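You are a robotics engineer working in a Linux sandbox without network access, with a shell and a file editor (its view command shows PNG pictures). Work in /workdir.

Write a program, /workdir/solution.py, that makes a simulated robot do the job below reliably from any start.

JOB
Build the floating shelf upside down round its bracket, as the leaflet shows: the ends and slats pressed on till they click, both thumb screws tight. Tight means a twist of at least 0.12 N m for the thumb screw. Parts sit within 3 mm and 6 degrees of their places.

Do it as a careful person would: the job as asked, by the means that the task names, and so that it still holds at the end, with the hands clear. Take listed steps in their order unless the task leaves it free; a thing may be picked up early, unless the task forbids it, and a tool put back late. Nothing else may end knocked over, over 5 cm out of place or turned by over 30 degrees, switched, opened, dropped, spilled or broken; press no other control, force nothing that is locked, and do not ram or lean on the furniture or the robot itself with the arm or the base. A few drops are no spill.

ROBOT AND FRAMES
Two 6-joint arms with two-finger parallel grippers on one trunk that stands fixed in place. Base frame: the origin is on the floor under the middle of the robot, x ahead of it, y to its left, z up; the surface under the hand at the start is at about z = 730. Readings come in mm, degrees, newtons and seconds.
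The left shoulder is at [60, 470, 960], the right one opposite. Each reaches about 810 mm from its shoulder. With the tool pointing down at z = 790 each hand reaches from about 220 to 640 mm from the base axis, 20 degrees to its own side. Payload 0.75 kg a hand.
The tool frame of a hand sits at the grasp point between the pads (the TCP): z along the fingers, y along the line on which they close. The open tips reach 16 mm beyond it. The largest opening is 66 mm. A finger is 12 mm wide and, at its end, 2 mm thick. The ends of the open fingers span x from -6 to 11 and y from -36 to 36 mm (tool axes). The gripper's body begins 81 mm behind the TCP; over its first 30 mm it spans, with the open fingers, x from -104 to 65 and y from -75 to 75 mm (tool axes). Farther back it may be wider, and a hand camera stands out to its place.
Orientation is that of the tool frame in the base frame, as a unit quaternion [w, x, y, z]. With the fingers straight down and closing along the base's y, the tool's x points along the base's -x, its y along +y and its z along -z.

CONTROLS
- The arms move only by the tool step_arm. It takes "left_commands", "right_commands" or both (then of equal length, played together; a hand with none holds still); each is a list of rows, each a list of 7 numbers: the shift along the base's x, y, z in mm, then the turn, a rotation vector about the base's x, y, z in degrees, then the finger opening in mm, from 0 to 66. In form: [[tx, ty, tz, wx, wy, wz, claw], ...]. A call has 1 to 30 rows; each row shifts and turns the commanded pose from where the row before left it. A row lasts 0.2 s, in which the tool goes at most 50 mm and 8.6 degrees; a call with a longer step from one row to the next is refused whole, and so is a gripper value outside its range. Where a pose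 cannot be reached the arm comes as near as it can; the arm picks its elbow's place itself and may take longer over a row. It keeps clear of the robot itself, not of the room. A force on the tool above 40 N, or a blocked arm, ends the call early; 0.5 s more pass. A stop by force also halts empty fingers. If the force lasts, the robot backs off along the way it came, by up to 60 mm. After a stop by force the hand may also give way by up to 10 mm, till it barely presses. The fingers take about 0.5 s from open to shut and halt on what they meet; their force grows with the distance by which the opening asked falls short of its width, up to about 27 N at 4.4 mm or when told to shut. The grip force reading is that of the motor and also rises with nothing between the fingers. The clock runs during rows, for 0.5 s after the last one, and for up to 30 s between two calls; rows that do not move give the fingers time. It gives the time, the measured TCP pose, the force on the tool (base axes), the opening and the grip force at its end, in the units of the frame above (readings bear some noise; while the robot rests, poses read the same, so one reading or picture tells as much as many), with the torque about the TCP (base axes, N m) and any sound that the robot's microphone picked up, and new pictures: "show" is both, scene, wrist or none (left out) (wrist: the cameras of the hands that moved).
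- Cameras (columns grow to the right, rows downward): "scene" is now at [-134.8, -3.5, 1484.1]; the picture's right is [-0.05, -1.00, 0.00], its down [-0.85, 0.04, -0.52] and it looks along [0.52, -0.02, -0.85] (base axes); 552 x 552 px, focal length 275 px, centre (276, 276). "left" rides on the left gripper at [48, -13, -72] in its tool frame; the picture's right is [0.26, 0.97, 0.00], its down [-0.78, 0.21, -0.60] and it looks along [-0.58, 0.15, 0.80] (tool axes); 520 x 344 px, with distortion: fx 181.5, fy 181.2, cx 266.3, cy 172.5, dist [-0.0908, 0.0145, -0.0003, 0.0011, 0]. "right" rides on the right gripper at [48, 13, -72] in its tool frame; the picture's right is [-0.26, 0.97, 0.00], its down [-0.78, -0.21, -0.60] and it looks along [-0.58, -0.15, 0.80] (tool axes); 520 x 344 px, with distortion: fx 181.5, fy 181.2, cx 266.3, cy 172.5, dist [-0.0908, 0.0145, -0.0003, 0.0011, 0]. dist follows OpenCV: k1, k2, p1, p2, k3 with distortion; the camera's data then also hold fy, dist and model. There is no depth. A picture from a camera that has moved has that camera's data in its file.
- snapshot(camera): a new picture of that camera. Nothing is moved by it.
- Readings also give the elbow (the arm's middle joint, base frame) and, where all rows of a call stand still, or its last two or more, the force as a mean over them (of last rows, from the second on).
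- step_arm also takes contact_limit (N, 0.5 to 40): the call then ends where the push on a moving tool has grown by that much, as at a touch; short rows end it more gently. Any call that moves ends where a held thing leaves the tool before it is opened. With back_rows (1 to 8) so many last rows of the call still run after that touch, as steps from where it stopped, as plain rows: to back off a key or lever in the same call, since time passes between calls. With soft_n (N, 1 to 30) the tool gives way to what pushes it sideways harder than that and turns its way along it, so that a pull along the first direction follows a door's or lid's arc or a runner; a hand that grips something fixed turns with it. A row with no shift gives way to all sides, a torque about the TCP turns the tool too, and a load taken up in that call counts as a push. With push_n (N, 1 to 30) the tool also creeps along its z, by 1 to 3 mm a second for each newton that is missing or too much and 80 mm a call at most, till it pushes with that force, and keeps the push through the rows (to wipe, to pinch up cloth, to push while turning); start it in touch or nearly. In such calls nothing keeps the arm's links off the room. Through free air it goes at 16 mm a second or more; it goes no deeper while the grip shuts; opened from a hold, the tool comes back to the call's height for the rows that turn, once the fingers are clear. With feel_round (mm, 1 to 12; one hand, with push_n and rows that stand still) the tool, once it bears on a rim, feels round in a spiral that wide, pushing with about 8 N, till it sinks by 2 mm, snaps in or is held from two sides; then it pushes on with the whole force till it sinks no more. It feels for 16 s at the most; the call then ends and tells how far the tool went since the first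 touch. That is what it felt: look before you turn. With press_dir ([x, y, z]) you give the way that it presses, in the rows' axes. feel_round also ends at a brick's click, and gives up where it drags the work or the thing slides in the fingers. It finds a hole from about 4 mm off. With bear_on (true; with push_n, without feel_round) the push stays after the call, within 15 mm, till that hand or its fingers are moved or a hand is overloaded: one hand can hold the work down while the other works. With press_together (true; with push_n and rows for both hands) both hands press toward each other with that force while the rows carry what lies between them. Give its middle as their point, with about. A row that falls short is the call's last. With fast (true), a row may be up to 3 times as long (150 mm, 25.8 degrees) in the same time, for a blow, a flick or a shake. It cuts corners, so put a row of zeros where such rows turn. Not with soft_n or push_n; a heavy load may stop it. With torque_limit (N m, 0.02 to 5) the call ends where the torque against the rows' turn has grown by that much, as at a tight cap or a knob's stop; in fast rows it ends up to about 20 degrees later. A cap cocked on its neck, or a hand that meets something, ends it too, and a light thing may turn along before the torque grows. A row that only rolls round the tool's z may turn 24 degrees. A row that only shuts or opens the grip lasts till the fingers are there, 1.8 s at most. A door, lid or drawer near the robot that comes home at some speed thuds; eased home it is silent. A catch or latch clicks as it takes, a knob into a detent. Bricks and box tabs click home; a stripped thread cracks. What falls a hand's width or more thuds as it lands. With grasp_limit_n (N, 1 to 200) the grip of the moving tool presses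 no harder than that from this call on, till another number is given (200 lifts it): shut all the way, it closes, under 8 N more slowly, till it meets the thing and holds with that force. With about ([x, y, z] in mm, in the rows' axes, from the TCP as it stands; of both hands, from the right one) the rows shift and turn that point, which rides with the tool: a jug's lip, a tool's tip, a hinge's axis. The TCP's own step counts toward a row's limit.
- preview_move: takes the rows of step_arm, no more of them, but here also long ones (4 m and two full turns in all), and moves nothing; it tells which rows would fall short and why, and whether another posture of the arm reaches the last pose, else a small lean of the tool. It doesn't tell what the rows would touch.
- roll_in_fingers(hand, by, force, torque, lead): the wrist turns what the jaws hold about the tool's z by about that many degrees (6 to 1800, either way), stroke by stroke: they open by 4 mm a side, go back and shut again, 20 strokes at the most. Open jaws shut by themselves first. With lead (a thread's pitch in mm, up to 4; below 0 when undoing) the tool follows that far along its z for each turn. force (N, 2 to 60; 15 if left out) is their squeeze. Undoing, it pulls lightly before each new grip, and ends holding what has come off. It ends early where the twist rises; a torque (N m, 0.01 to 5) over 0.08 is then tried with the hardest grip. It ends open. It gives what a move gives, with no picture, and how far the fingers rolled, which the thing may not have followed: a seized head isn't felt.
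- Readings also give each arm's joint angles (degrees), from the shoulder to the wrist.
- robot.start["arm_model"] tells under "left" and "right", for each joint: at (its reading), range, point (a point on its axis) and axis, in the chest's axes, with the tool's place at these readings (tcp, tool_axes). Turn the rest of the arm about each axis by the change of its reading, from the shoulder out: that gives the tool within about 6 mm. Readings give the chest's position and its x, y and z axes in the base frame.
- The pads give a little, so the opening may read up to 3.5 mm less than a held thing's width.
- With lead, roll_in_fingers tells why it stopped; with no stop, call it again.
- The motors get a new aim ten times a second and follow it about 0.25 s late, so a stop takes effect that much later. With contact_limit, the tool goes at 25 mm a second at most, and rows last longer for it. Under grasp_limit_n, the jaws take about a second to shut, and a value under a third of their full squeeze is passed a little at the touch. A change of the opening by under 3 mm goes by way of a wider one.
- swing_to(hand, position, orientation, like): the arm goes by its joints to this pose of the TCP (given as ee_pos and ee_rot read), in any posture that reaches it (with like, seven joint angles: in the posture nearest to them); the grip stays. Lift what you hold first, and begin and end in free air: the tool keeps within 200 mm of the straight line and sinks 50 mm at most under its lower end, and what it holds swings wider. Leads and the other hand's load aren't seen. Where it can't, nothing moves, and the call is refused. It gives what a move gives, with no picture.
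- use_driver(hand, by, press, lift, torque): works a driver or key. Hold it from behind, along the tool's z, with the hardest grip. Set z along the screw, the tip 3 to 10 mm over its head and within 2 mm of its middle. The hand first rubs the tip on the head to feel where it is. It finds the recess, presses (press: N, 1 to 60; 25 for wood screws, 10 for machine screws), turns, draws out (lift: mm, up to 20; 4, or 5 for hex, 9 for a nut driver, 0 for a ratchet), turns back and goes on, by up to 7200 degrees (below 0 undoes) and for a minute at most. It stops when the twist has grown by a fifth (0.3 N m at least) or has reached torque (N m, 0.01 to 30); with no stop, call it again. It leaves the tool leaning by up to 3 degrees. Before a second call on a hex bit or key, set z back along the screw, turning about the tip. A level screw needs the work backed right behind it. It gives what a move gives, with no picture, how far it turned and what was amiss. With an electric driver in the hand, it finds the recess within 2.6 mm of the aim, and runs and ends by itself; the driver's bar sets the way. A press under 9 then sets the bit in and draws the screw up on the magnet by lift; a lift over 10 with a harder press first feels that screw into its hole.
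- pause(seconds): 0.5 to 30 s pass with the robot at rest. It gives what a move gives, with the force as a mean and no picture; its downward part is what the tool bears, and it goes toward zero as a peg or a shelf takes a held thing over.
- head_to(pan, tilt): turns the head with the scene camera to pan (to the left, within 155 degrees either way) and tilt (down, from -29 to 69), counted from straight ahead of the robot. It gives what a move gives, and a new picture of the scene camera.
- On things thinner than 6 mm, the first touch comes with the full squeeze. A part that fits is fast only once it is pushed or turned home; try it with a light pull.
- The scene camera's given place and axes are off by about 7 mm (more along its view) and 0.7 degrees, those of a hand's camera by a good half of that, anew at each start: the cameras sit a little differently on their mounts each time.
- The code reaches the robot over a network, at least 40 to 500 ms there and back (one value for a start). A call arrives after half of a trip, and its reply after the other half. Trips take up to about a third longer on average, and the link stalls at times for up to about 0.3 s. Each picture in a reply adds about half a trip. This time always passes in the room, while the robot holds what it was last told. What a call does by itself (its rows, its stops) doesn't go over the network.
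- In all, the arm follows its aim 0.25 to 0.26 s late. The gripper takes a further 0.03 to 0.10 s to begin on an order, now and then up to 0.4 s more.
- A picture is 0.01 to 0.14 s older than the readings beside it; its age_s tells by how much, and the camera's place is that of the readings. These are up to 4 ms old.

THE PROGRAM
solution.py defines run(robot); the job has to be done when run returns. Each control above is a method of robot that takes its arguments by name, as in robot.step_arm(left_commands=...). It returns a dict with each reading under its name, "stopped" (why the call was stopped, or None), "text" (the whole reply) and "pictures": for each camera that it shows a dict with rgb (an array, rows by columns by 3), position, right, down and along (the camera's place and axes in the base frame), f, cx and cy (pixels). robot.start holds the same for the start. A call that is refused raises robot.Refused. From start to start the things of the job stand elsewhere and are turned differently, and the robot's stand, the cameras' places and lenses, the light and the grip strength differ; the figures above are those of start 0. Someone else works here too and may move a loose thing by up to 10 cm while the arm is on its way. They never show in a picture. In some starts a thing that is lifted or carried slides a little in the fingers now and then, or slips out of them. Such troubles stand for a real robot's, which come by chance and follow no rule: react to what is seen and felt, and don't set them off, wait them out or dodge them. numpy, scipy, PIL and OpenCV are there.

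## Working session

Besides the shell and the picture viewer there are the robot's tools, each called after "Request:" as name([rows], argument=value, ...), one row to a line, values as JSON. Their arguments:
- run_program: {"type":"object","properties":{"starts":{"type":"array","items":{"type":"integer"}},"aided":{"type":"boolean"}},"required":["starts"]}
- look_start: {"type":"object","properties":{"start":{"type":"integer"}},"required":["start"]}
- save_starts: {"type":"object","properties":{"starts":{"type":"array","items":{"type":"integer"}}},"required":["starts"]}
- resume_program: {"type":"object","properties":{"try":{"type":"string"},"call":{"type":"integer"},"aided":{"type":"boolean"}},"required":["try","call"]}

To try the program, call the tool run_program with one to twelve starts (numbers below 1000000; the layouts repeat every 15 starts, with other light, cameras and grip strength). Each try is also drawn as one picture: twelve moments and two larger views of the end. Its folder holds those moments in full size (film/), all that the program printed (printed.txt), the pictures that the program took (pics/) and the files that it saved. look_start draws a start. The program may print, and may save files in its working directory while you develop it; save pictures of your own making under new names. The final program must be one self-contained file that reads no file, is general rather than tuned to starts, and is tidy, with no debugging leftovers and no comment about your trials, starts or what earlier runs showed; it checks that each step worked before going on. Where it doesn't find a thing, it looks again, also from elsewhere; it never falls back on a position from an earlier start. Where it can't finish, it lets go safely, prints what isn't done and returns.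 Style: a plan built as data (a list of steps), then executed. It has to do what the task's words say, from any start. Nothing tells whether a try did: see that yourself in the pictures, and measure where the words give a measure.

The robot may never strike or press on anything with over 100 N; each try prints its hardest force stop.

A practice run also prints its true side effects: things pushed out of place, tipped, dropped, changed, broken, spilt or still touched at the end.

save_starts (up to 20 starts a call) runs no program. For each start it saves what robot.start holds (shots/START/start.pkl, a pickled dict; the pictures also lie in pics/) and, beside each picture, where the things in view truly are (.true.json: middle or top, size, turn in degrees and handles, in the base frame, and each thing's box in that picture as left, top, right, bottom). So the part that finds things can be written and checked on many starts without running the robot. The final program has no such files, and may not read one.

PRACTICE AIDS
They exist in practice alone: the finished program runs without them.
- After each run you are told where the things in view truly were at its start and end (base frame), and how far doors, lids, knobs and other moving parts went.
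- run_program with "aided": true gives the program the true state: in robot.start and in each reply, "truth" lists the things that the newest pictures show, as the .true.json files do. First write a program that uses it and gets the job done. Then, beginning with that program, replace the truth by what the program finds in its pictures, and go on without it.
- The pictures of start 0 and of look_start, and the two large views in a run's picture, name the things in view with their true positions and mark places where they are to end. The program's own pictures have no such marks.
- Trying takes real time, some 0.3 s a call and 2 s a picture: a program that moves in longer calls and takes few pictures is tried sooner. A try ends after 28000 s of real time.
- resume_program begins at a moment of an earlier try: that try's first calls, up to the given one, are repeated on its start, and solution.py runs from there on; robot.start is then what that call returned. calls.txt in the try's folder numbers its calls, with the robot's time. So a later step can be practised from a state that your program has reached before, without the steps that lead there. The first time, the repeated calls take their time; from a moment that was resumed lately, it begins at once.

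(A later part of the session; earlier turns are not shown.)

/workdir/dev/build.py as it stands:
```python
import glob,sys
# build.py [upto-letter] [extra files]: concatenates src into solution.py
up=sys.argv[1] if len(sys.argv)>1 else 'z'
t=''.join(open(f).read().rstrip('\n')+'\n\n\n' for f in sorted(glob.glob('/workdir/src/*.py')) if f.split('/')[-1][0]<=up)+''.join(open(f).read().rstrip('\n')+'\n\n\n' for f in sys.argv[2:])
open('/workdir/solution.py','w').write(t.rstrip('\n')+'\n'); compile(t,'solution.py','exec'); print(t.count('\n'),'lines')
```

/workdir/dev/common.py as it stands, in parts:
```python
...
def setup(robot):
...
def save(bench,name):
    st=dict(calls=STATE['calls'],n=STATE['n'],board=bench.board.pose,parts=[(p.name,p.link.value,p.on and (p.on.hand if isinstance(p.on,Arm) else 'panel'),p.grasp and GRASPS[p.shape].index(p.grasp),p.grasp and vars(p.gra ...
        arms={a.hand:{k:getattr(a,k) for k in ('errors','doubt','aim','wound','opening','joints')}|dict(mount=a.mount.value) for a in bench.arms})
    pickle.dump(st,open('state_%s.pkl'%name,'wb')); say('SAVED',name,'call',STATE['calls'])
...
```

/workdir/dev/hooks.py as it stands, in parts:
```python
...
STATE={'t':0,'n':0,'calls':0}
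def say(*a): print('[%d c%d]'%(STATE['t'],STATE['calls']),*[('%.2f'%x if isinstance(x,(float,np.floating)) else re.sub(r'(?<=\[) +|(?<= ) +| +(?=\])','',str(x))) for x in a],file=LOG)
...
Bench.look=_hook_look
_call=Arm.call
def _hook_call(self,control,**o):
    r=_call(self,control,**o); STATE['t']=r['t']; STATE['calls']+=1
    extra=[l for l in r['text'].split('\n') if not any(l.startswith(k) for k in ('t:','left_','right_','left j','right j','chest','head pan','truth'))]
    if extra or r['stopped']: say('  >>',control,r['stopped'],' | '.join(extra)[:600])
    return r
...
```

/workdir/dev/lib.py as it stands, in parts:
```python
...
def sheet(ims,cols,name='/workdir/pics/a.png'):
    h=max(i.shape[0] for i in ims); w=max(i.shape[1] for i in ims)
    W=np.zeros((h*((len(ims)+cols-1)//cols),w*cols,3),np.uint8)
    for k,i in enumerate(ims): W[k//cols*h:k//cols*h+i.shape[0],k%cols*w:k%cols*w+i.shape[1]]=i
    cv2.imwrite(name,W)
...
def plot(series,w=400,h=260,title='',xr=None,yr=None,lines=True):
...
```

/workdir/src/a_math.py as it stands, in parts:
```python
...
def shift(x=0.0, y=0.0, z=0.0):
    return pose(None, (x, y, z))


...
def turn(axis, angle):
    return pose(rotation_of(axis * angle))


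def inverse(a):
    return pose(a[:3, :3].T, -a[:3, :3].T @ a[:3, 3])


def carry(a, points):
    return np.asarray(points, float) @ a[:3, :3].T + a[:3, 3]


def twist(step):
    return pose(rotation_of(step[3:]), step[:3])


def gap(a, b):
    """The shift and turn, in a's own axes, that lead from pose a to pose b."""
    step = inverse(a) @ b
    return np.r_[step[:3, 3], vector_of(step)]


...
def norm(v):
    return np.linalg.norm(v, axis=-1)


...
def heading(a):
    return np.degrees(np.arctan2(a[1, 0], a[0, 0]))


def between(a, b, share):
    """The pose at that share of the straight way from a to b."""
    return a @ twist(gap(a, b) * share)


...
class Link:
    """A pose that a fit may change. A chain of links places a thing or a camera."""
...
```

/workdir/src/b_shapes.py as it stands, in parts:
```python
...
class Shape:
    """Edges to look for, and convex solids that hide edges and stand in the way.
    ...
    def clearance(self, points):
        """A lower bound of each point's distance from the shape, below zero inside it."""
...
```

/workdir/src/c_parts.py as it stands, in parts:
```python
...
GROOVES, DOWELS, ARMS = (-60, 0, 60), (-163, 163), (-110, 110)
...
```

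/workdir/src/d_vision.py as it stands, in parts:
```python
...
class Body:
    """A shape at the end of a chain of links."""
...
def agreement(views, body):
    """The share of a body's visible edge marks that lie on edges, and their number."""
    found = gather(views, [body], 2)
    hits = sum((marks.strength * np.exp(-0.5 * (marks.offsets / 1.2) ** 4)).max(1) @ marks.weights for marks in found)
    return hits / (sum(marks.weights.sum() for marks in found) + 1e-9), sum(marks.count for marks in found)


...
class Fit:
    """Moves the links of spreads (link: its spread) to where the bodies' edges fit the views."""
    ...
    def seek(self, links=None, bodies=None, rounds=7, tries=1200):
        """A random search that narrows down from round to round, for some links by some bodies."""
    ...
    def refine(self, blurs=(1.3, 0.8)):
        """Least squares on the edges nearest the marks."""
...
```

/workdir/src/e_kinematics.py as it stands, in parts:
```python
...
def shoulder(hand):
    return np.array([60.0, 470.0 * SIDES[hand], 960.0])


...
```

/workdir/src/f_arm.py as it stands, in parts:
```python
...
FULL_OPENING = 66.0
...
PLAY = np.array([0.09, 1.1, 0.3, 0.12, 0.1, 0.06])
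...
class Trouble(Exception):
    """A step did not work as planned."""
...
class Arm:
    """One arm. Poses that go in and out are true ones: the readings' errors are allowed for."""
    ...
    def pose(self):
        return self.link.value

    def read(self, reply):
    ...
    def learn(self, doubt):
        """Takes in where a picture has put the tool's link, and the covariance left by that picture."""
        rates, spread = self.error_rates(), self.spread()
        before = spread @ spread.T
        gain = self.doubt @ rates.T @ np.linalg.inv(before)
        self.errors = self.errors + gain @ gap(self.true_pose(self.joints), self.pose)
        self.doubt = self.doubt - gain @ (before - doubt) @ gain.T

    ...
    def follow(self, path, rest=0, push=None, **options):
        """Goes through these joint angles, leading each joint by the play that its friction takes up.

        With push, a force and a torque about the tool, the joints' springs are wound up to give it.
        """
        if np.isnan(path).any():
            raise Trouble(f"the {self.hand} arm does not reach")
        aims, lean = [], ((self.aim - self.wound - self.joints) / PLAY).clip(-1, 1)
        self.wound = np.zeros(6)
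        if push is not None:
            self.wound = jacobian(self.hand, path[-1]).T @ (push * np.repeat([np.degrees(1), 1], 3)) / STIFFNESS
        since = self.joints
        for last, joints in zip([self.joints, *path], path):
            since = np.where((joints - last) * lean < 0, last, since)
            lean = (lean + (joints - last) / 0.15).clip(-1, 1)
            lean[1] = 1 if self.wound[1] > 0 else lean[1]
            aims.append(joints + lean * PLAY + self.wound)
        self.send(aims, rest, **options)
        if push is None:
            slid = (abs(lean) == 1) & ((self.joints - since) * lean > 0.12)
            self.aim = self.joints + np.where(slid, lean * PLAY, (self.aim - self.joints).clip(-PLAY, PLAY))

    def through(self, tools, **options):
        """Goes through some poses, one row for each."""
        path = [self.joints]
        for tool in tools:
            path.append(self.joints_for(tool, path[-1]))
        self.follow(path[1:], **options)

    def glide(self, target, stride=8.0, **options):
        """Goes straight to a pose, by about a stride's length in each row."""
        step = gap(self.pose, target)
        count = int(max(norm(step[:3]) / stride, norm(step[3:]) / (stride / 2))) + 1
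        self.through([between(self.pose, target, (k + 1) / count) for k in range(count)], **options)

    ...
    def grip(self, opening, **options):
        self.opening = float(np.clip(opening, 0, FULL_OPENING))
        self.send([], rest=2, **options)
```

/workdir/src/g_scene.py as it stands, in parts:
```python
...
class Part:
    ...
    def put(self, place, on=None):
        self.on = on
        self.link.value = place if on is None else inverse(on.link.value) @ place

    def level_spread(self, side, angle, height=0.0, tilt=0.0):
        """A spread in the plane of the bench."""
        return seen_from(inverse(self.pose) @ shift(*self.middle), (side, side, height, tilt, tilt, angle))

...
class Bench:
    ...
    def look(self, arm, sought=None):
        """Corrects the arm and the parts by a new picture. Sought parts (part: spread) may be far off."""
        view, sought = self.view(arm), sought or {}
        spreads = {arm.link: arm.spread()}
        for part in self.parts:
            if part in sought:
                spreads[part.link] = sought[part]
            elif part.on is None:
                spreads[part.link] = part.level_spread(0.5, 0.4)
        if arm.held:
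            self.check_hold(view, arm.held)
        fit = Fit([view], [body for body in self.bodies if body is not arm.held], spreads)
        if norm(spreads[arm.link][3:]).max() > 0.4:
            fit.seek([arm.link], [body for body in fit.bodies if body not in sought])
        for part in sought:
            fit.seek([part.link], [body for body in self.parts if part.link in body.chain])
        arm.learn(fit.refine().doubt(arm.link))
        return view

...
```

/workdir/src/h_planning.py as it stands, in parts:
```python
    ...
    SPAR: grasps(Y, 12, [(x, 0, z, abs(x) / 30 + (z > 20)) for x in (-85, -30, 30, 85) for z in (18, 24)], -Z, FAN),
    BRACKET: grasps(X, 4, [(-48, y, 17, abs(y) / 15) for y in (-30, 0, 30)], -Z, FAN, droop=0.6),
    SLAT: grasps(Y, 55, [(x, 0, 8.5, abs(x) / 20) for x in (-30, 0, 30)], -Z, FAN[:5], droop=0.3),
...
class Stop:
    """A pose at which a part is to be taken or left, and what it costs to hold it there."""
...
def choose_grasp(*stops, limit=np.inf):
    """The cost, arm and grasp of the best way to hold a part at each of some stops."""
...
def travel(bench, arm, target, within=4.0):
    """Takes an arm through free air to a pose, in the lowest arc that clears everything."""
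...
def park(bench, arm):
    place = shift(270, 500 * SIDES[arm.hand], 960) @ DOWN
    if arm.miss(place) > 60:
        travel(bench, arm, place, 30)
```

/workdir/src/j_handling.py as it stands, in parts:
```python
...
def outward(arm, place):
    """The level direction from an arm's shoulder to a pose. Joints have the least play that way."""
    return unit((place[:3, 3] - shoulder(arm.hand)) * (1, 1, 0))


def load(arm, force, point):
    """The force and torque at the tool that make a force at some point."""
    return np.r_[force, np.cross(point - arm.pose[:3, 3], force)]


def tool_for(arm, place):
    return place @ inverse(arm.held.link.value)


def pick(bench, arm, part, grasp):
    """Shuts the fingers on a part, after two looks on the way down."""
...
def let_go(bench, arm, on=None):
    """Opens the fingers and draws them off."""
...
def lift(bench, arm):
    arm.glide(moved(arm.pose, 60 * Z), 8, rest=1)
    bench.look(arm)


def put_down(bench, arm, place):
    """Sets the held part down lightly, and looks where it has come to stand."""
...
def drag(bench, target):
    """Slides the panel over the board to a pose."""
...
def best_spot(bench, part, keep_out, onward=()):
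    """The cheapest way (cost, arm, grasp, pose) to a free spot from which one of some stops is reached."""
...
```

```bash
cd /workdir; grep "SUM\|arrive" runs/022_start1/dev.txt; sed -n '2,19p;34,48p' runs/022_start1/dev.txt
```

```text
[265 c180] arrive [-0.98 -0.69 0.39]
[296 c210] SUM E [0.23 0.17 -0.66 0.35 -0.21 0.63 -0.74 0.3 0.62] [0.93 1.06 1.29 0.74 0.55 1.12 1.05 0.5 1.38]
[299 c212] arrive [0.7 -0.59 4.8]
[354 c242] SUM F [-0.27 -0.24 -1.87 0.07 -0.07 0.22 -0.06 0.02 1.26] [1.07 0.72 1.68 0.51 0.41 0.93 1.34 0.64 1.83]
[357 c244] arrive [-0.38 2.18 2.62]
[387 c274] SUM E [0.22 -0.22 -1.29 0.54 0.13 0.5 -0.27 0.18 1.14] [1.19 0.57 1.27 0.46 0.24 0.65 0.94 0.52 1.65]
[390 c276] arrive [-2.18 1.61 2.35]
[445 c306] SUM F [0.09 -0.27 -0.98 0.13 0.11 0.24 -0.12 0.16 1.] [0.68 0.65 1.25 0.83 0.38 1.14 0.87 0.33 1.04]
[266 c181] E 4 [0.8 0.36 -0.95] [0.08 -0.3 0.04 -0.15 -0.06 0.13] [0.08 0.14 -0.03 -0.15 -0.23 0.13] [0. -1. 0. 0. 0. 0.] [-0.15 0.33 0.01]
[267 c182] E 3 [0.58 0.41 0.45] [0.01 -0.08 0.06 -0. 0.02 0.01] [0.03 -0.08 0.06 -0. -0.19 0.14] [-0. 0. 0. 0. 0. -0.] [-0.15 0.33 0.01]
[268 c183] E -2 [-2.97 0.47 -1.6] [0.02 -0.14 1.64 -0.05 -1.26 0.04] [0.09 -0.14 0.55 -0.05 0.04 0.02] [-0. 0. 1. 0. -1. 0.] [0.01 0.15 0.2]
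[269 c184] E 4 [-0.99 -0.4 -1.94] [-0. -0.07 -1.02 0.07 1.21 -0.08] [-0.06 -0.07 0.48 0.06 -0.36 -0.08] [0. 0. -1. 0. 1. 0.] [0.09 0.07 0.08]
[270 c185] E 3 [-0.67 -0.17 -0.33] [0.02 0.04 -0.19 0.01 0.15 0.] [-0.02 0.04 -0.01 0.01 0.15 -0.06] [0. 0. -1. 0. 0. 0.] [0.09 0.07 0.07]
[271 c186] E -2 [-0.07 -0.15 1.69] [-0.01 -0.06 0.78 -0.08 -1.19 0.05] [0.01 -0.06 -0.19 -0.08 0.28 0.05] [-0. 0. 1. 0. -1. 0.] [-0.22 0.41 0.21]
[272 c187] E 4 [0.5 1.71 0.33] [0.03 0.07 -1.02 0.02 0.72 0.09] [0.17 0.07 -0.19 -0. 0.05 0.32] [-0. 0. -1. 0. 1. -0.] [-0.39 0.58 0.04]
[273 c188] E 3 [0.82 0.22 1.73] [-0.16 0.02 -0.11 0.02 0.08 -0.18] [0.01 0.02 -0.38 0.02 0.28 -0.05] [-1. 0. 0. 0. -0. -1.] [-0.38 0.58 0.03]
[274 c189] E -2 [-1.01 0.11 0.44] [-0.1 -0.1 1.42 0.18 -1.46 -0.] [-0.05 -0.1 0.07 0.18 0.12 -0.06] [-0. 0. 1. 0. -1. 0.] [-0.63 0.5 0.09]
[275 c190] E 4 [-0.2 -1.41 -1.99] [0.02 0.09 -1. 0.11 1.59 -0.16] [-0.18 0.09 0.16 0.11 -0.19 -0.24] [0. 0. -1. 0. 1. 0.] [-0.16 0.01 0.02]
[276 c191] E 3 [0.13 -1.29 -0.37] [0.01 -0.16 0.21 -0.02 -0.28 0.04] [-0.13 -0.16 0.39 -0.01 -0.48 -0.1] [0. 0. -0. -0. 0. 0.] [-0.32 0.17 0.04]
[277 c192] E -2 [0.14 1.46 2.18] [0.24 0.02 0.47 0.05 -0.7 0.29] [0.1 0.02 -0.48 0.13 0.57 -0.05] [1. 0. 1. -0. -1. 1.] [-0.56 0.26 0.08]
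[278 c193] E 4 [0.89 2.07 0.78] [-0.03 -0. -0.85 -0.1 0.63 -0.08] [0.23 -0. -0.11 -0.1 -0.09 0.36] [-0. 0. -1. 0. 1. -0.] [-0.63 0.51 0.06]
[279 c194] E 3 [0.39 -0.34 1.11] [-0.25 -0.02 0.15 0.03 -0.04 -0.25] [-0.04 -0.02 -0.19 0.03 0.18 -0.09] [-1. 0. 1. 0. -0. -1.] [-0.55 0.42 0.06]
[280 c195] E -2 [-2.28 -0.06 -1.79] [-0.01 -0.08 1.7 0.05 -1.63 -0.02] [-0.01 -0.08 0.48 0.05 -0.1 -0.12] [0. 0. 1. 0. -1. 0.] [-0.62 0.34 0.27]
[281 c196] E 4 [0.45 -0.73 -0.55] [-0.05 0.06 -1.56 0.08 1.5 -0.08] [-0.1 0.06 -0.03 0.08 -0.13 -0.08] [0. 0. -1. 0. 1. 0.] [-0.63 0.35 0.07]
[283 c197] E 3 [0.59 -0.72 0.75] [-0. 0.01 -0.08 0. 0.07 -0.01] [-0.08 0.01 -0.16 0. 0.07 -0.12] [0. 0. 0. 0. 0. 0.] [-0.63 0.35 0.06]
[284 c198] E -2 [0.56 0.31 2.72] [0.1 -0.08 0.82 -0.08 -1.07 0.15] [0.03 -0.08 -0.35 -0.02 0.34 -0.11] [1. 0. 1. -0. -1. 1.] [-0.86 0.6 0.19]
[301 c213] F 4 [-2.39 0.25 -4.91] [0.09 0.06 -0.08 0.07 0.83 -0.06] [0.02 0.06 0.78 0.07 -0.48 -0.06] [0. 0. -0. 0. 1. 0.] [0.55 -0.59 0.02]
[302 c214] F 3 [-0.05 0.45 0.13] [0.01 0.09 -0.93 0.01 0.61 0.02] [0.05 0.09 -0.2 0.01 0.2 0.19] [-0. 0. -1. 0. 1. -0.] [0.39 -0.41 -0.07]
[304 c215] F -2 [0.97 0.75 2.6] [0.01 -0.11 0.8 -0.08 -1.27 -0.02] [0.08 -0.11 -0.27 -0.08 0.17 -0.02] [-0. 0. 1. 0. -1. 0.] [0.01 0. 0.16]
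[306 c216] F 4 [-1.41 0.14 -3.99] [-0.09 0.09 -0.15 0.06 0.63 -0.07] [-0. 0.04 0.69 0.06 -0.62 0.09] [-0. 0. -1. 0. 1. -0.] [0.4 -0.42 0.03]
[308 c217] F 3 [0.47 -0.37 0.54] [-0.07 -0. -0.65 0.02 0.42 -0.13] [-0.05 -0. -0.09 0.02 -0.03 -0.08] [-0. 0. -1. 0. 1. -1.] [0.25 -0.25 0.03]
[310 c218] F -2 [1.21 -1.16 2.54] [-0.08 0.16 0.33 -0.04 -0.73 0.08] [-0.08 0.02 -0.5 -0.04 0.38 0.06] [0. 1. -1. 0. -0. 0.] [0.08 -0.08 -0.02]
[312 c219] F 4 [-0.29 -1.03 -1.62] [0.03 0.04 -0.51 -0.07 0.93 -0.02] [-0.07 0.04 0.24 -0.07 -0.27 -0.02] [0. 0. -1. 0. 1. 0.] [0.48 -0.33 -0.07]
[313 c220] F 3 [0.2 -0.37 0.13] [0.02 0.07 -0.3 0.13 0.22 -0.05] [-0.09 0.07 -0.19 0.13 0.15 -0.14] [0. 0. -1. 0. 1. 0.] [0.4 -0.41 -0.07]
[315 c221] F -2 [1.66 0.31 4.31] [0.05 -0.11 0.47 -0.06 -0.93 -0.02] [0.05 -0.11 -0.58 -0.06 0.45 -0.06] [0. 0. 1. 0. -1. 0.] [0.02 0. 0.14]
[317 c222] F 4 [-0.28 0.12 -2.6] [0.1 0.06 -0.08 0.06 0.83 0.03] [-0.02 0.06 0.38 0.06 -0.48 -0.09] [0. 0. -0. 0. 1. 0.] [0.56 -0.58 0.08]
[319 c223] F 3 [-0.48 0.04 -0.79] [0.04 0.01 -0.18 -0.11 0.29 0.05] [0.04 0.01 0.15 -0.11 -0.08 0.05] [0. 0. -1. 0. 1. 0.] [0.72 -0.58 0.06]
[321 c224] F -2 [-0.63 0.42 1.15] [-0.01 -0.04 0.69 0.07 -0.89 0.05] [0.02 -0.04 -0.19 0.07 0.44 0.05] [-0. 0. 1. 0. -1. 0.] [0.48 -0.5 0.1]
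[323 c225] F 4 [-1.01 0.22 -3.25] [-0.07 0.17 -0.63 -0.08 0.59 -0.02] [0.06 0.17 0.32 -0.08 -0.3 0.22] [-0. 0. -1. 0. 1. -0.] [0.64 -0.51 -0.01]
[324 c226] F 3 [0.97 0.4 2.15] [0.01 -0.1 -0.62 -0.01 0.37 0.04] [0.04 -0.1 -0.19 -0.02 0.05 0.09] [-0. 0. -1. 0. 1. -0.] [0.4 -0.25 -0.08]
[326 c227] F -2 [0.99 0.51 2.79] [-0.05 0.05 0.79 0.08 -1.08 -0.13] [0.01 0.05 -0.65 0.08 0.6 -0.19] [-0. 0. 1. 0. -1. 0.] [0.18 -0.16 0.13]
```

```bash
cd /workdir; for f in 5 6 7 8; do echo "--- x$f"; cut -c1-220 dev/x$f.py | head -24; done; ls runs/022_start1 | head -20; ls runs | tr '\n' ' '
```

```text
--- x5
import pickle,os
def run(robot):
    arms={h:Arm(robot,h) for h in SIDES}; arms['left'].other=arms['right']; arms['right'].other=arms['left']
    a=arms['left']; log=[]
    a.go(shift(420,160,850)@DOWN,5,35); a.send([],rest=8); E=np.eye(6)
    for tag,steps in (('j5',[E[5]*.1]*20),('j4',[E[4]*.07]*20),('j0',[E[0]*.03]*20),('j5+j1',[E[5]*.1+E[1]*.5*(-1)**k for k in range(16)]),('j1',[E[1]*.5*(-1)**k for k in range(10)]),('j5big',[E[5]*1.0]*10)):
        q0=a.joints; c0=a.aim; out=[]
        for s in steps: a.send([a.aim+s]); out.append(np.r_[a.joints-q0])
        out=np.array(out); print(tag)
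        for j in range(6): 
            if abs(out[:,j]).max()>.02: print('  ',j,' '.join('%d'%round(100*x) for x in out[:,j]))
--- x6
def pick(bench,arm,part,grasp):
    arm.other.pose[1,3]*SIDES[arm.other.hand]<400 and park(bench,arm.other)
    arm.opening=FULL_OPENING
    travel(bench,arm,moved(part.pose@grasp.pose,(0,0,60)))
    bench.look(arm,{part:part.level_spread(3,3)})
    T=part.pose@grasp.pose
    arm.opening,free=opening_for(bench,T,grasp.width,*([] if part is bench.panel else [part]))
    arm.go(moved(T,(0,0,26)),2); bench.look(arm); T=part.pose@grasp.pose
    arm.go(T,1.5,6); say('at grasp',gap(T,arm.pose),'opening',arm.opening,'free',free)
    arm.grip(0); say('gripped',arm.width,arm.squeeze,gap(T,arm.pose))
    part.put(part.pose,arm); arm.held=part
def release(bench,arm,opening,on=None):
    part=arm.held; part.put(part.pose,on); arm.held=None; arm.grip(opening)
    arm.go(moved(arm.pose,(0,0,45)),5)
def hover(bench,arm,seat,h):
    return moved(bench.panel.pose@seat,(0,0,h))@inverse(arm.held.link.value)
def rel(bench,part,seat): return gap(bench.panel.pose@seat,part.pose)
def setup(robot):
    bench=Bench(robot); from_truth(bench,robot.start['truth']); bx,by=bench.board.pose[:2,3]
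    for arm in bench.arms: park(bench,arm)
    for arm in bench.arms:
        s=SIDES[arm.hand]; first=True
        for x,y,yaw,p in ((bx-90,by+200*s,-20*s,0),(bx-30,by+130*s,-50*s,20),(bx-60,by+200*s,-100*s,10),(bx-60,by+250*s,30*s,10)):
            T=shift(x,y,890)@turn(Z,yaw)@turn(Y,-p)@DOWN
--- x7
import pickle,os
def run(robot):
    arms={h:Arm(robot,h) for h in SIDES}; arms['left'].other=arms['right']; arms['right'].other=arms['left']
    S=int(os.getcwd().split('start')[-1]); rng=np.random.default_rng(S); h=('left','right')[S%2]; a=arms[h]; s=SIDES[h]; log=[]
    a.other.go(shift(260,-520*s,1000)@DOWN,20,40)
    for n,T in enumerate((shift(400,160*s,850)@DOWN, shift(480,40*s,850)@turn(Z,-45*s)@turn(Y,-25)@DOWN, shift(340,330*s,850)@turn(Z,70)@DOWN,shift(430,60*s,860)@turn(Z,-45*s)@turn(Y,-12)@turn(Z,-45*s)@DOWN)):
        a.go(T,5,35); C=forward(h,a.aim); c0=a.aim.copy(); d=np.ones(6); c=c0.copy()
        for k in range(36):
            flip=rng.random(6)<.3; d=np.where(flip,-d,d); d=np.where(abs(c-c0)>3.2,-np.sign(c-c0),d)
            want=forward(h,c+d*rng.choice([.1,.3,.6,1.2],6)*[.5,1.5,1,1,1,1])
            step=np.r_[want[:3,3]-C[:3,3],vector_of(want@inverse(C))].round(1)
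            C=pose(rotation_of(step[3:])@C[:3,:3],C[:3,3]+step[:3]); c=solve(h,C,c)
            r=a.call('step_arm',**{h+'_commands':[[*map(float,step),66.]]+[[0]*6+[66.]]*4})
            log.append(dict(n=n,h=h,c=c,q=a.joints,r={k:v for k,v in r.items() if k not in('pictures','truth')}))
        a.aim=c
    pickle.dump(log,open('log.pkl','wb')); print(r['text'])
--- x8
import pickle,os
def run(robot):
    arms={h:Arm(robot,h) for h in SIDES}; arms['left'].other=arms['right']; arms['right'].other=arms['left']
    S=int(os.getcwd().split('start')[-1]); h='right'; a=arms[h]; log=[]; E=np.eye(6)
    def rec(tag): log.append(dict(tag=tag,h=h,c=a.aim.copy(),q=a.joints,r={k:v for k,v in a.reply.items() if k not in('pictures','truth')}))
    if S==0:
        for n,T in enumerate((shift(400,-200,880)@DOWN, shift(450,-200,880)@turn(Z,45)@turn(Y,-20)@turn(Z,25)@DOWN)):
            a.go(T,5,35)
            for k in range(70): a.send([a.aim+E[5]*.07]); rec(('roll',n))
            for k in range(50): a.send([a.aim+E[4]*.07]); rec(('pitch',n))
    else:
        by={1:50,2:0}[S]; a.opening=0; T=shift({1:420,2:480}[S],by-150,790)@turn(Z,45)@turn(Y,{1:0,2:-25}[S])@DOWN
        a.go(moved(T,(0,0,60)),5,35); a.go(moved(T,(0,0,-10)),5)
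        for k in range(10): a.nudge((0,0,-2.5),rest=3); rec('down')
        for k in range(10): a.send([a.aim+E[1]*.4],rest=4); rec('j1+')
        for j,amp in ((0,.15),(2,.3),(3,.3),(4,.3)):
            for sg in (1,1,1,-1,-1,-1,-1,-1,-1,1,1,1): a.send([a.aim+E[j]*amp*sg],rest=4); rec('j%d'%j)
        for k in range(18): a.send([a.aim-E[1]*.5],rest=4); rec('j1-')
    pickle.dump(log,open('log.pkl','wb'))
calls.txt
dev.txt
film
film.png
pics
printed.txt
solution.py
002_start1 003_start1 004_start1 005_start1 006_start0 006_start3 006_start4 006_start5 007_start1 007_start10 007_start11 007_start12 007_start13 007_start14 007_start2 007_start6 007_start7 007_start8 007_start9 008_start0 008_start1 008_start2 008_start3 009_start0 009_start2 010_start0 010_start2 011_start0 011_start2 011_start4 012_start0 013_start0 013_start1 013_start16 014_start0 014_start1 014_start2 014_start3 015_start0 015_start1 015_start2 016_start0 016_start1 016_start30 016_start31 017_start0 017_start1 018_start1 019_start1 020_start1 021_start1 022_start1 
```

```bash
cd /workdir; ls runs/01[2345]*/log.pkl; cat > dev/t.py <<'E'
exec(open('/workdir/dev/lib.py').read())
L=pickle.load(open('runs/015_start0/log.pkl','rb')); print(L[0].keys(),len(L))
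ims=[]
for tag in (('roll',0),('pitch',0),('roll',1),('pitch',1)):
    E=[e for e in L if e.get('tag')==tag]
    if not E: continue
    R=np.array([e['c']-e['q'] for e in E]); R-=R[0]
    ims.append(plot([(np.arange(len(R)),R[:,j]) for j in range(6)],w=600,h=330,title=str(tag)+' c-q: blue0 red1 green2 mag3 yel4 grey5'))
sheet(ims,2)
E
python dev/t.py
```

```text
runs/014_start0/log.pkl
runs/014_start1/log.pkl
runs/014_start2/log.pkl
runs/014_start3/log.pkl
runs/015_start0/log.pkl
runs/015_start1/log.pkl
runs/015_start2/log.pkl
dict_keys(['tag', 'h', 'c', 'q', 'r']) 240
```

View /workdir/pics/a.png

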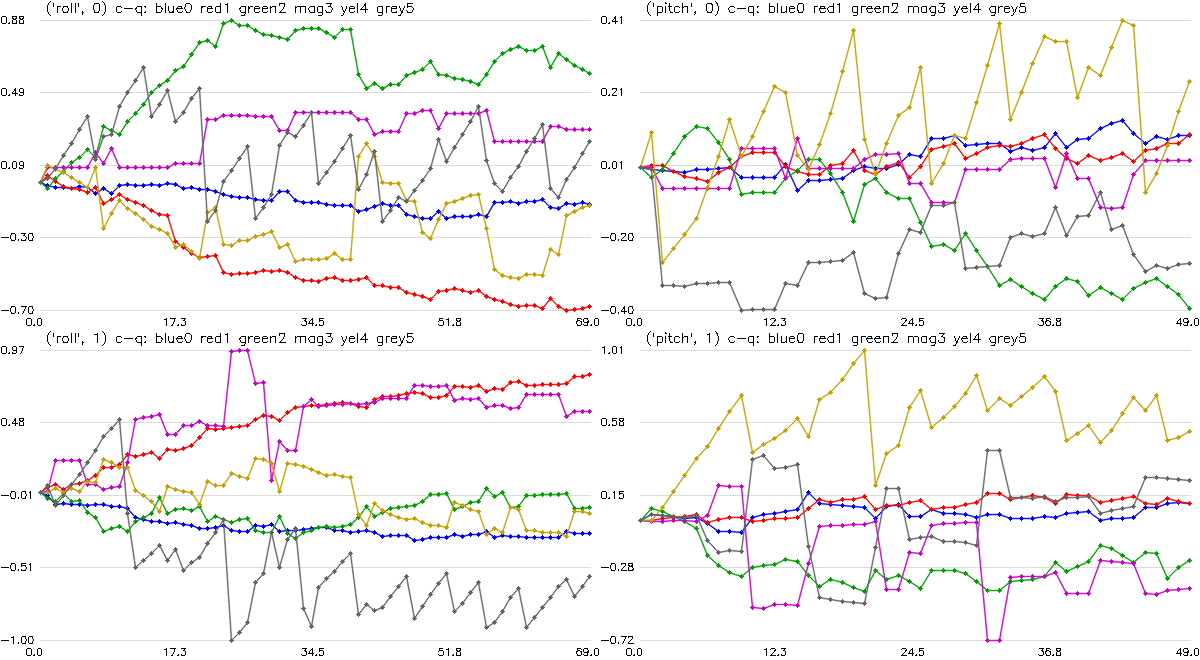

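```bash
cd /workdir
sed -n '8,21p;117,145p' runs/017_start0/dev.txt | cut -c1-200
```

```text
[57 c31]  look 7 r 0.2s [0.6 0.5 -1.1 -0.1 0.2 0.2] screw:0.89/34[-0.7 -0.5 0. 0. 0. -0.3] E[-1.1 0.4 0.5] t0.0/0
[59 c33]  look 8 r 0.2s [-0.3 -0.2 -0. 0. -0. 0.1] 
[68 c39]  look 9 r 0.2s [0.2 0.2 -0.5 0.1 0.1 0.1] screw:0.72/39[-0.2 0.1 0.2 0.4 -0.1 0.] E[-1.6 0.5 -0.2] t0.3/0
[78 c42]  look 10 r 0.2s [0. 0.6 0.6 -0.2 0.3 0.1] screw:0.72/37[0.1 0.2 0.1 0.4 0.3 -0.] E[-1. -0.3 -0.2] t3.2/3
[81 c44]  look 11 r 0.2s [-0.1 -0.6 0.3 0.1 -0.1 -0.1] screw:0.79/39[-0.5 1.1 -0.6 2.8 1.6 -0.1] E[-2.2 0.5 -1.3] t3.4/0
[83 c46]  look 12 r 0.3s [-0.2 -0.1 0.2 -0. -0.1 0.] screw:0.81/39[-0.1 0. 0.1 0. 0.1 0.1] E[-1.7 0.1 -1.4] t0.8/4
[93 c53]  look 13 r 0.2s [-0.1 0.1 0.3 0.1 0.1 -0.1] screw:0.08/39[0.5 -3.1 0. 0. 0. -0.] E[7.7 -19.4 3.5] t0.0/96
[97 c55]  look 14 r 0.3s [1.5 0.9 -1.3 -0.1 0.1 -0.2] panel:0.82/231[0.7 1.1 0. 0. 0. -0.1] E[-1. 1.5 0.] t0.0/0
[100 c57]  look 15 r 0.1s [-0.1 0.1 0.1 0. 0. -0.] 
[117 c66]  look 16 r 0.3s [0.2 0.1 -0.7 -0.1 0.1 -0.2] panel:0.83/283[2.5 1.8 0. 0. 0. -1.] E[-0.8 1.2 0.1] t0.0/0
[120 c68]  look 17 r 0.4s [-0.3 0.2 -0.2 -0. 0. -0.] panel:0.80/413[-0.1 -0.5 0. 0. 0. 0.] E[-0.9 0.7 0.1] t0.0/0
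[123 c70]  look 18 r 0.2s [-0. -0.1 0.4 -0.1 0.1 -0.] 
[137 c80]  look 19 r 0.6s [0.1 -0.2 -0.2 0. 0.1 -0.1] panel:0.76/488[-0.4 0.9 0. 0. 0. -0.5] E[-1.9 1. 0.2] t0.0/0
[137 c80] dragged [4.05 -1.01 0.16 0. 0. -1.25]
[420 c238] SAVED spar call 238
[420 c238] VIA end 4.68 left [345. 142. 739.] -135.00 17.26
[442 c240]  look 59 l 0.1s [0.2 0.6 0.7 0.1 0.2 -0.1] end:0.83/129[0.1 0.1 0. 0. 0. 0.3] E[-0.5 0.4 -0.8] t0.0/0
[445 c242]  look 60 l 0.1s [-0.2 0.1 -0.1 0. 0. 0.1] 
[455 c249]  look 61 l 0.2s [-0.1 0.1 -0. -0.2 0. -0.1] end:0.79/168[-0.5 -0. 0.2 -0.2 0.2 -0.2] E[-0.8 0.4 -0.1] t0.4/0
[458 c251]  look 62 l 0.2s [-0.1 0.5 0.1 0.2 0. -0.] end:0.87/167[-0. 0.1 0.1 0.1 0.2 -0.2] E[-2. 0.4 -0.1] t1.8/1
[461 c253]  look 63 l 0.2s [-0.2 0.3 0. 0.1 0. 0.1] end:0.85/168[0. 0. -0.1 0.1 -0.1 0.] E[-1.6 0.7 0.1] t0.2/0
[463 c255]  look 64 l 0.2s [-0. -0.1 -0. 0.1 -0. -0.] end:0.78/167[-0. 0.1 0. 0.1 -0. 0.] E[-1.9 1. 0.2] t0.2/0
[472 c262]  look 65 l 0.2s [-0. 0.2 -0.3 0. 0. 0.1] end:0.74/160[-0.4 -0.4 0. 0. 0. 0.3] E[-2. 1.2 -0.8] t0.0/0
[472 c262] PICK end 2.47 right [30.03 0. 24.91 -0. -150. -0.]
[488 c268]  look 66 r 0.2s [-0. -0.3 -0.3 -0.1 0. 0.1] end:0.77/142[0.6 0.1 0. 0. 0. 0.] E[-2.3 0.7 -0.8] t0.0/0
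[491 c270]  look 67 r 0.1s [0.1 0. 0. -0.1 0. 0.] 
[499 c276]  look 68 r 0.2s [0.3 0. -0.3 0. 0.1 0.1] end:0.77/179[-0.6 -0.1 0.3 -0.1 0.4 -0.] E[-2.2 -0.2 -0.4] t0.2/1
[507 c280]  look 69 r 1.3s [-0.6 0.4 -1.1 0. -0.1 0.] panel:0.50/223[1.6 1.3 0. 0. 0. 0.1] E[-0.2 -19.1 0.2] t0.0/0 end:0.77/179[-0.1 -0.2 -0. -0.5 0. -0.1] E[-1.3 0.1 1.2] t1.9/3
[511 c282]  look 70 r 0.2s [-1. 0. -0.2 -0.1 0.1 -0.] end:0.74/181[-0. -0.2 0. -0.4 0. -0.] E[-2.1 -0.3 0.3] t2.1/3
[513 c284]  look 71 r 0.3s [-0.4 -0.1 -0.1 -0. 0. 0.1] end:0.75/181[0. -0.2 -0. -0.3 0. 0.] E[-1.9 0.4 0.9] t2.3/4
[515 c285] start [-2.34 -0.35 11.43 0.95 2.12 -0.21]
[516 c286]  sweep -2.20 [-2.44 -0.18 8.6 1.1 2.1 -0.13] [-1.3, -1.3, 1.3]
[518 c287]  sweep -1.40 [-1.58 0.57 4.99 0.94 2.13 0.14] [-3.2, -5.3, 1.9]
[520 c288]  sweep -0.60 [0.05 -0.77 0.94 0.39 1.24 0.29] [1.3, -0.6, 1.9]
[522 c289]  sweep 0.20 [-0.81 0.1 -3.77 0.37 0.81 0.17] [-1.5, -3.5, 2.3]
[524 c290]  sweep 0.20 [-0.12 -0.99 -8.9 0.12 0.03 0.47] [-1.2, -2.6, 4.1]
[526 c291]  sweep 0.20 [2.38 -0.48 -9.39 -0.3 -0.42 0.23] [-1.2, -4.5, 7.2]
[528 c292]  home [2.6 -0.48 -9.52 -0.44 -0.31 0.15] [-6.4, -8.2, 13.9]
[529 c294]  look 72 r 2.9s [-1.2 0.1 -0.6 -0.1 0.1 -0.2] panel:0.27/134[-0.2 0.7 0. 0. 0. -0.5] E[-1.8 -19.1 0.2] t0.0/0 end:0.78/130[-0. 0.3 0.2 0.3 0.2 -0.] E[-2.6 0.4 0.3] t1.2/1
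[529 c294] RESULT end [-4.36 -2.38 -9.1 -0.3 1.18 0.94]
[538 c298]  look 73 r 0.3s [-0.3 0.5 -0.3 0.1 -0. -0.] end:0.87/106[-1. 0.5 -0.4 -1.4 -0.7 0.4] E[-2. -0.2 -0.1] t1.8/0
[538 c298] FINAL [-5.39 -1.95 -9.49 -1.71 0.48 1.35]
[538 c298] PICK end 0.67 left [-25.5 0. 28. 180. 0. 0.]
```

```bash
cd /workdir; python - <<'E'
s=open('src/f_arm.py').read()
old=s[s.index("            slid = (abs(lean)"):s.index("    def through(")]
new='''            slid, lead = (abs(lean) == 1) & ((self.joints - since) * lean > 0.12), self.aim - self.joints
            trust = min(0.3 + abs(self.joints - start).max() / 10, 1)
            self.aim = self.aim + trust * (np.where(slid, lean * PLAY, lead.clip(-PLAY, PLAY)) - lead)

'''
s=s.replace(old,new).replace("        since = self.joints\n","        start = since = self.joints\n")
open('src/f_arm.py','w').write(s)
s=open('src/g_scene.py').read()
old=s[s.index("        for part in sought:\n            fit.seek"):s.index("        arm.learn(")]
new='''        for part in sought:
            fit.seek([part.link], [body for body in self.parts if part.link in body.chain])
'''
s=s.replace(old,new)
s+='''
    def check_panel(self, arm):
        """Looks at the panel, and takes it to have been pushed far only if that fits clearly better."""
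        panel, view = self.panel, self.look(arm, {self.panel: self.panel.level_spread(1.5, 1)})
        kept, score = panel.link.value, agreement([view], panel)[0]
        Fit([view], [panel], {panel.link: panel.level_spread(9, 3)}).seek().refine()
        if agreement([view], panel)[0] < score + 0.06:
            panel.link.value = kept
        else:
            self.look(arm, {panel: panel.level_spread(1.5, 1)})
'''
open('src/g_scene.py','w').write(s)
s=open('dev/hooks.py').read()
s=s.replace("    r=_call(self,control,**o); STATE['t']","    q=self.joints; r=_call(self,control,**o); CL.append((self.hand,control,o,q,self.joints,self.aim,self.wound,self.held and self.held.name,r['stopped'],r.get(self.hand+'_force'))); len(CL)%50 or pickle.dump(CL,open('cl.pkl','wb')); STATE['t']").replace("_call=Arm.call","CL=[]; _call=Arm.call")
s+='''
def tru(arm,*keys):
    return ' '.join('%s(%d,%d,%d)y%dt%d'%(k[0],*x['centre'],x['yaw'],x['tilt']) for k in keys for x in arm.reply.get('truth') or [] if k in x['name'])
'''
open('dev/hooks.py','w').write(s)
E
cat > src/k_seating.py <<'E'
# ---------------------------------------------------------------- seating parts on the panel


class Seating:
    """Moves a held part near its seat.

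    Offsets are in the seat's axes, with x and y counted away from the arm's shoulder. Dips are the
    angles by which the far end and the far side of the part hang low.
    """

    def __init__(self, bench, arm, seat):
        self.bench, self.arm, self.part, self.seat, self.clicks = bench, arm, arm.held, seat, arm.clicks
        way = outward(arm, self.place) @ self.place[:3, :3]
        self.signs, self.out = np.where(way < -1e-3, -1, 1), abs(way)
        self.signs[2] = 1
        self.side = np.cross(Z, self.out)

    @property
    def place(self):
        return self.bench.panel.pose @ self.seat

    @property
    def offset(self):
        return gap(self.place, self.part.pose)[:3] * self.signs

    @property
    def clicked(self):
        return self.arm.clicks > self.clicks

    def tool(self, offset, dips=(0, 0), yaw=0.0):
        angles = -self.signs[1] * dips[1], self.signs[0] * dips[0], yaw
        return tool_for(self.arm, self.place @ twist(np.r_[self.signs * offset, angles]))

    def hover(self, offset, dips=(0, 0), above=32):
        """Comes down to an offset, with looks on the way."""
        slope = Z - 0.2 * self.out
        travel(self.bench, self.arm, self.tool(offset + above * slope, dips), 12)
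        self.bench.check_panel(self.arm)
        for height in (16, 7):
            self.arm.glide(self.tool(offset + height * slope, dips), 4)
            self.bench.look(self.arm)
        self.arm.glide(self.tool(offset, dips), 4)
        say('hover', offset, self.offset)

    def bear(self, spots, force, dips=(0, 0)):
        """Passes over some spots while bearing down. Tells how far the part sank."""
        height = self.offset[2]
        self.arm.through([self.tool(np.r_[spot[:2], height], dips) for spot in spots],
                         push=load(self.arm, -force * Z, self.part.pose[:3, 3]))
        say(' bear', spots[-1][:2], force, gap(self.place, self.part.pose) * np.r_[self.signs, 1, 1, 1], tru(self.arm, self.part.name[:4]))
        return height - self.offset[2]

    def sweep(self, rim, dips, way, dither, back=2.2):
        """Creeps along a way with a low corner bearing on the rim, and levels the part as it sinks in."""
        along, share, sunk = -back, 1.0, self.bear([-back * way] * 3, 3, dips)
        for _ in range(20):
            inside = self.offset[2] < rim - 2.2
            share = max(0.0, share - 0.34 * inside)
            step = 0.8 * (sunk < 1 or share > 0)
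            spots = [(along + step * k / 6) * way + np.sin(k * np.pi / 3) * dither for k in range(1, 7)]
            along, sunk = along + step, self.bear(spots, 3 + 1.5 * inside, np.multiply(dips, share))
            if self.clicked or along > 5 or (share == 0 and sunk < 1 and self.offset[2] < 2.5):
                break

    def leave(self):
        """Takes the load off, lets go and tells whether the part is seen to sit in its seat."""
        self.bear([self.offset] * 2, 1)
        let_go(self.bench, self.arm, self.bench.panel)
        self.arm.grip(FULL_OPENING)
        return is_seated(self.bench, self.arm, self.part, self.seat)


def is_seated(bench, arm, part, seat):
    part.put(bench.panel.pose @ seat, bench.panel)
    bench.check_panel(arm)
    view = bench.look(arm, {part: part.level_spread(1.2, 1, 2, 2)})
    misses = carry(part.link.value, part.shape.corners) - carry(seat, part.shape.corners)
    say('FINAL', part.name, gap(seat, part.link.value), 'worst', abs(misses).max(0), agreement([view], part))
    if agreement([view], part)[0] > 0.5 and norm(misses).max() < 3.2:
        part.link.value = seat
        return True
    part.put(part.pose)
    return False


def lowest(part, dips):
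    """How far a part's low corner hangs under the middle of its foot."""
    return np.radians(dips) @ part.shape.high[:2]


def seat_rib(job):
    rim = 5 + lowest(job.part, (3, 3))
    job.hover((rim + 3) * Z - 2.8 * job.out, (3, 3))
    job.sweep(rim, (3, 3), job.out, 2.5 * job.side)
    job.bear([job.offset + 1.0 * X] * 3, 5)
    return job.leave()


def seat_end(job):
    rim = 6 + lowest(job.part, (1, 2))
    job.hover((rim + 3) * Z - 2.8 * job.out, (1, 2), 40)
    job.sweep(rim, (1, 2), job.out, 2.5 * job.side)
    job.bear([job.offset] * 3, 8)
    return job.leave() and job.clicked


def seat_spar(job):
    """Pecks till the spar's notches take the ribs, then slides it along them into theirs.

    It is never slid lengthwise while it bears on the ribs, for that would roll them over.
    """
    job.hover(np.array([0, -5, 35.0]))
    for tried, x in enumerate(np.resize([0, 0.7, -0.7, 0, 1.4, -1.4, 0.4, 2.1, -2.1], 27)):
        if tried:
            job.arm.glide(job.tool((x, -5, 42)), 4)
            if tried % 3 == 0:
                job.bench.check_panel(job.arm)
            job.arm.glide(job.tool((x, -5, 35)), 3)
        stalls = 0
        while stalls < 2 and job.offset[2] > 25:
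            stalls += job.bear([(x, -5)] * 2, 2.5 + stalls) < 1
        if job.offset[2] <= 25:
            break
    else:
        raise Trouble("the spar's notches did not take the ribs")
    for _ in range(8):
        if job.offset[2] < 15.5 or job.bear([(0, -4.5)] * 2, 4, (0, 2)) < 1:
            break
    job.sweep(14, (0, 2), Y, 0.8 * Y, 3.5)
    job.bear([(0, job.offset[1])] * 3, 6)
    return job.leave()
E
cat > dev/x13.py <<'E'
def fetch(bench,name,seat,keep_out=[],lift_=0):
    panel=bench.panel; seats=[seat@turn(Z,a) for a in ((0,) if name=='bracket' else (0,180))]
    for _ in range(3):
        parts=[p for p in bench.parts if p.name==name and p.on is None]; goals=[Stop(bench,parts[0],panel.pose@s,1,lift_) for s in seats]
        stray=[p for p in parts if norm(p.pose[:3,3]-goals[0].place[:3,3])<15]
        if stray: parts=stray; goals=[Stop(bench,parts[0],panel.pose@s,1,lift_) for s in seats]
        cost,arm,grasp,part,s=min([(*choose_grasp(Stop(bench,p,p.pose),g),p,s) for p in parts for g,s in zip(goals,seats)],key=lambda o:o[0])
        if arm:
            say('PICK',name,cost,arm.hand,gap(np.eye(4),grasp.pose)); pick(bench,arm,part,grasp); lift(bench,arm); return arm,s
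        t=time.process_time(); cost,arm,grasp,place,part=min([(*best_spot(bench,p,keep_out,goals),p) for p in parts],key=lambda o:o[0]); say('VIA',name,cost,arm and arm.hand,place[:3,3],heading(place),time.process_time()-t)
        pick(bench,arm,part,grasp); lift(bench,arm); put_down(bench,arm,place)
def fit_part(bench,name,seat,how,lift_=0):
    for _ in range(3):
        arm,s=fetch(bench,name,seat,lift_=lift_)
        if how(Seating(bench,arm,s)): return
    raise Trouble(name)
def first_stage(robot):
    bench=setup(robot); panel=bench.panel
    target=bench.board.pose@shift(16,{50:-25,-50:20,-100:35,-150:-35}.get(round(bench.board.pose[1,3]),0),0)
    lane=[Body(Shape([(-60,60,-170,170,0,40)]),[Link(between(panel.pose,target,k))]) for k in (0,.5,1)]
    for part in bench.parts:
        if part.name in('rib','end','screw','spar') and min(b.shape.clearance(carry(inverse(b.pose)@part.pose,part.shape.points)).min() for b in lane)<4:
            cost,arm,grasp,place=best_spot(bench,part,lane); say('CLEAR',part.name,cost,arm and arm.hand,place[:3,3],heading(place))
            pick(bench,arm,part,grasp); lift(bench,arm); put_down(bench,arm,place)
    drag(bench,target); say('dragged',gap(target,panel.pose)); save(bench,'drag')
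    for y in GROOVES: fit_part(bench,'rib',shift(-4,y,5),seat_rib)
    save(bench,'ribs')
    fit_part(bench,'spar',shift(-4,0,10)@turn(Z,90),seat_spar); save(bench,'spar')
    for y in DOWELS: fit_part(bench,'end',shift(-4,y,10),seat_end)
    for a in bench.arms: park(bench,a)
    save(bench,'ends'); return bench
E
cat > dev/x14.py <<'E'
def seat_bracket(job):
    arm,bench=job.arm,job.bench; job.signs=np.ones(3); part=job.part
    def st(tag): say(tag,gap(job.place,part.pose),tru(arm,'bracket','spar','panel'),arm.reply[arm.hand+'_force'])
    x0=-51.5; pitch=-2
    def at(x,y,z,p): return tool_for(arm,job.place@shift(x+50,y,z+16)@turn(Y,p)@shift(-50,0,-16))
    def tip(): return carry(inverse(job.place)@part.pose,(50,0,16))-(50,0,16)
    travel(bench,arm,at(x0-14,0,25,pitch),8); bench.check_panel(arm); st('above')
    for n in range(6):
        y=(0,1,-1,0,2,-2)[n]
        arm.glide(at(x0-9,y,8,pitch),4); bench.check_panel(arm); arm.glide(at(x0-4,y,4.5,pitch),3); bench.look(arm); st('near')
        for k in range(8):
            x=x0+min(k,3)*1.2; z=3.5-k*1.0
            arm.through([at(x,y+d,z,pitch) for d in (.7,-.7,0)],push=np.zeros(6)); st(' feel %.1f %.1f %s'%(x,z,tip()))
        arm.glide(at(x0+10,y,-1,pitch/2),1.5,push=np.zeros(6)); st('in?')
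        before=bench.panel.pose; bench.check_panel(arm); say('panel moved',gap(before,bench.panel.pose),tip())
        if tip()[0]>x0+5: break
    for x in (-30,-20,-10,-3,1):
        arm.glide(at(x,0,0,0),2); st('slide'); bench.check_panel(arm)
    let_go(bench,arm,bench.panel); arm.grip(66); r=is_seated(bench,arm,part,job.seat); st('done'); return True
def run(robot):
    bench=first_stage(robot)
    fit_part(bench,'bracket',shift(-8.5,0,10.3),seat_bracket)
    for a in bench.arms: park(bench,a)
    save(bench,'bracket')
E
sed -i 's/for y in (-30, 0, 30)\], -Z, FAN, droop=0.6/for y in (-20, 20)], -Z, FAN, droop=0.6/' src/h_planning.py
python dev/build.py k dev/hooks.py dev/common.py dev/x13.py dev/x14.py
```

```text
1416 lines
```

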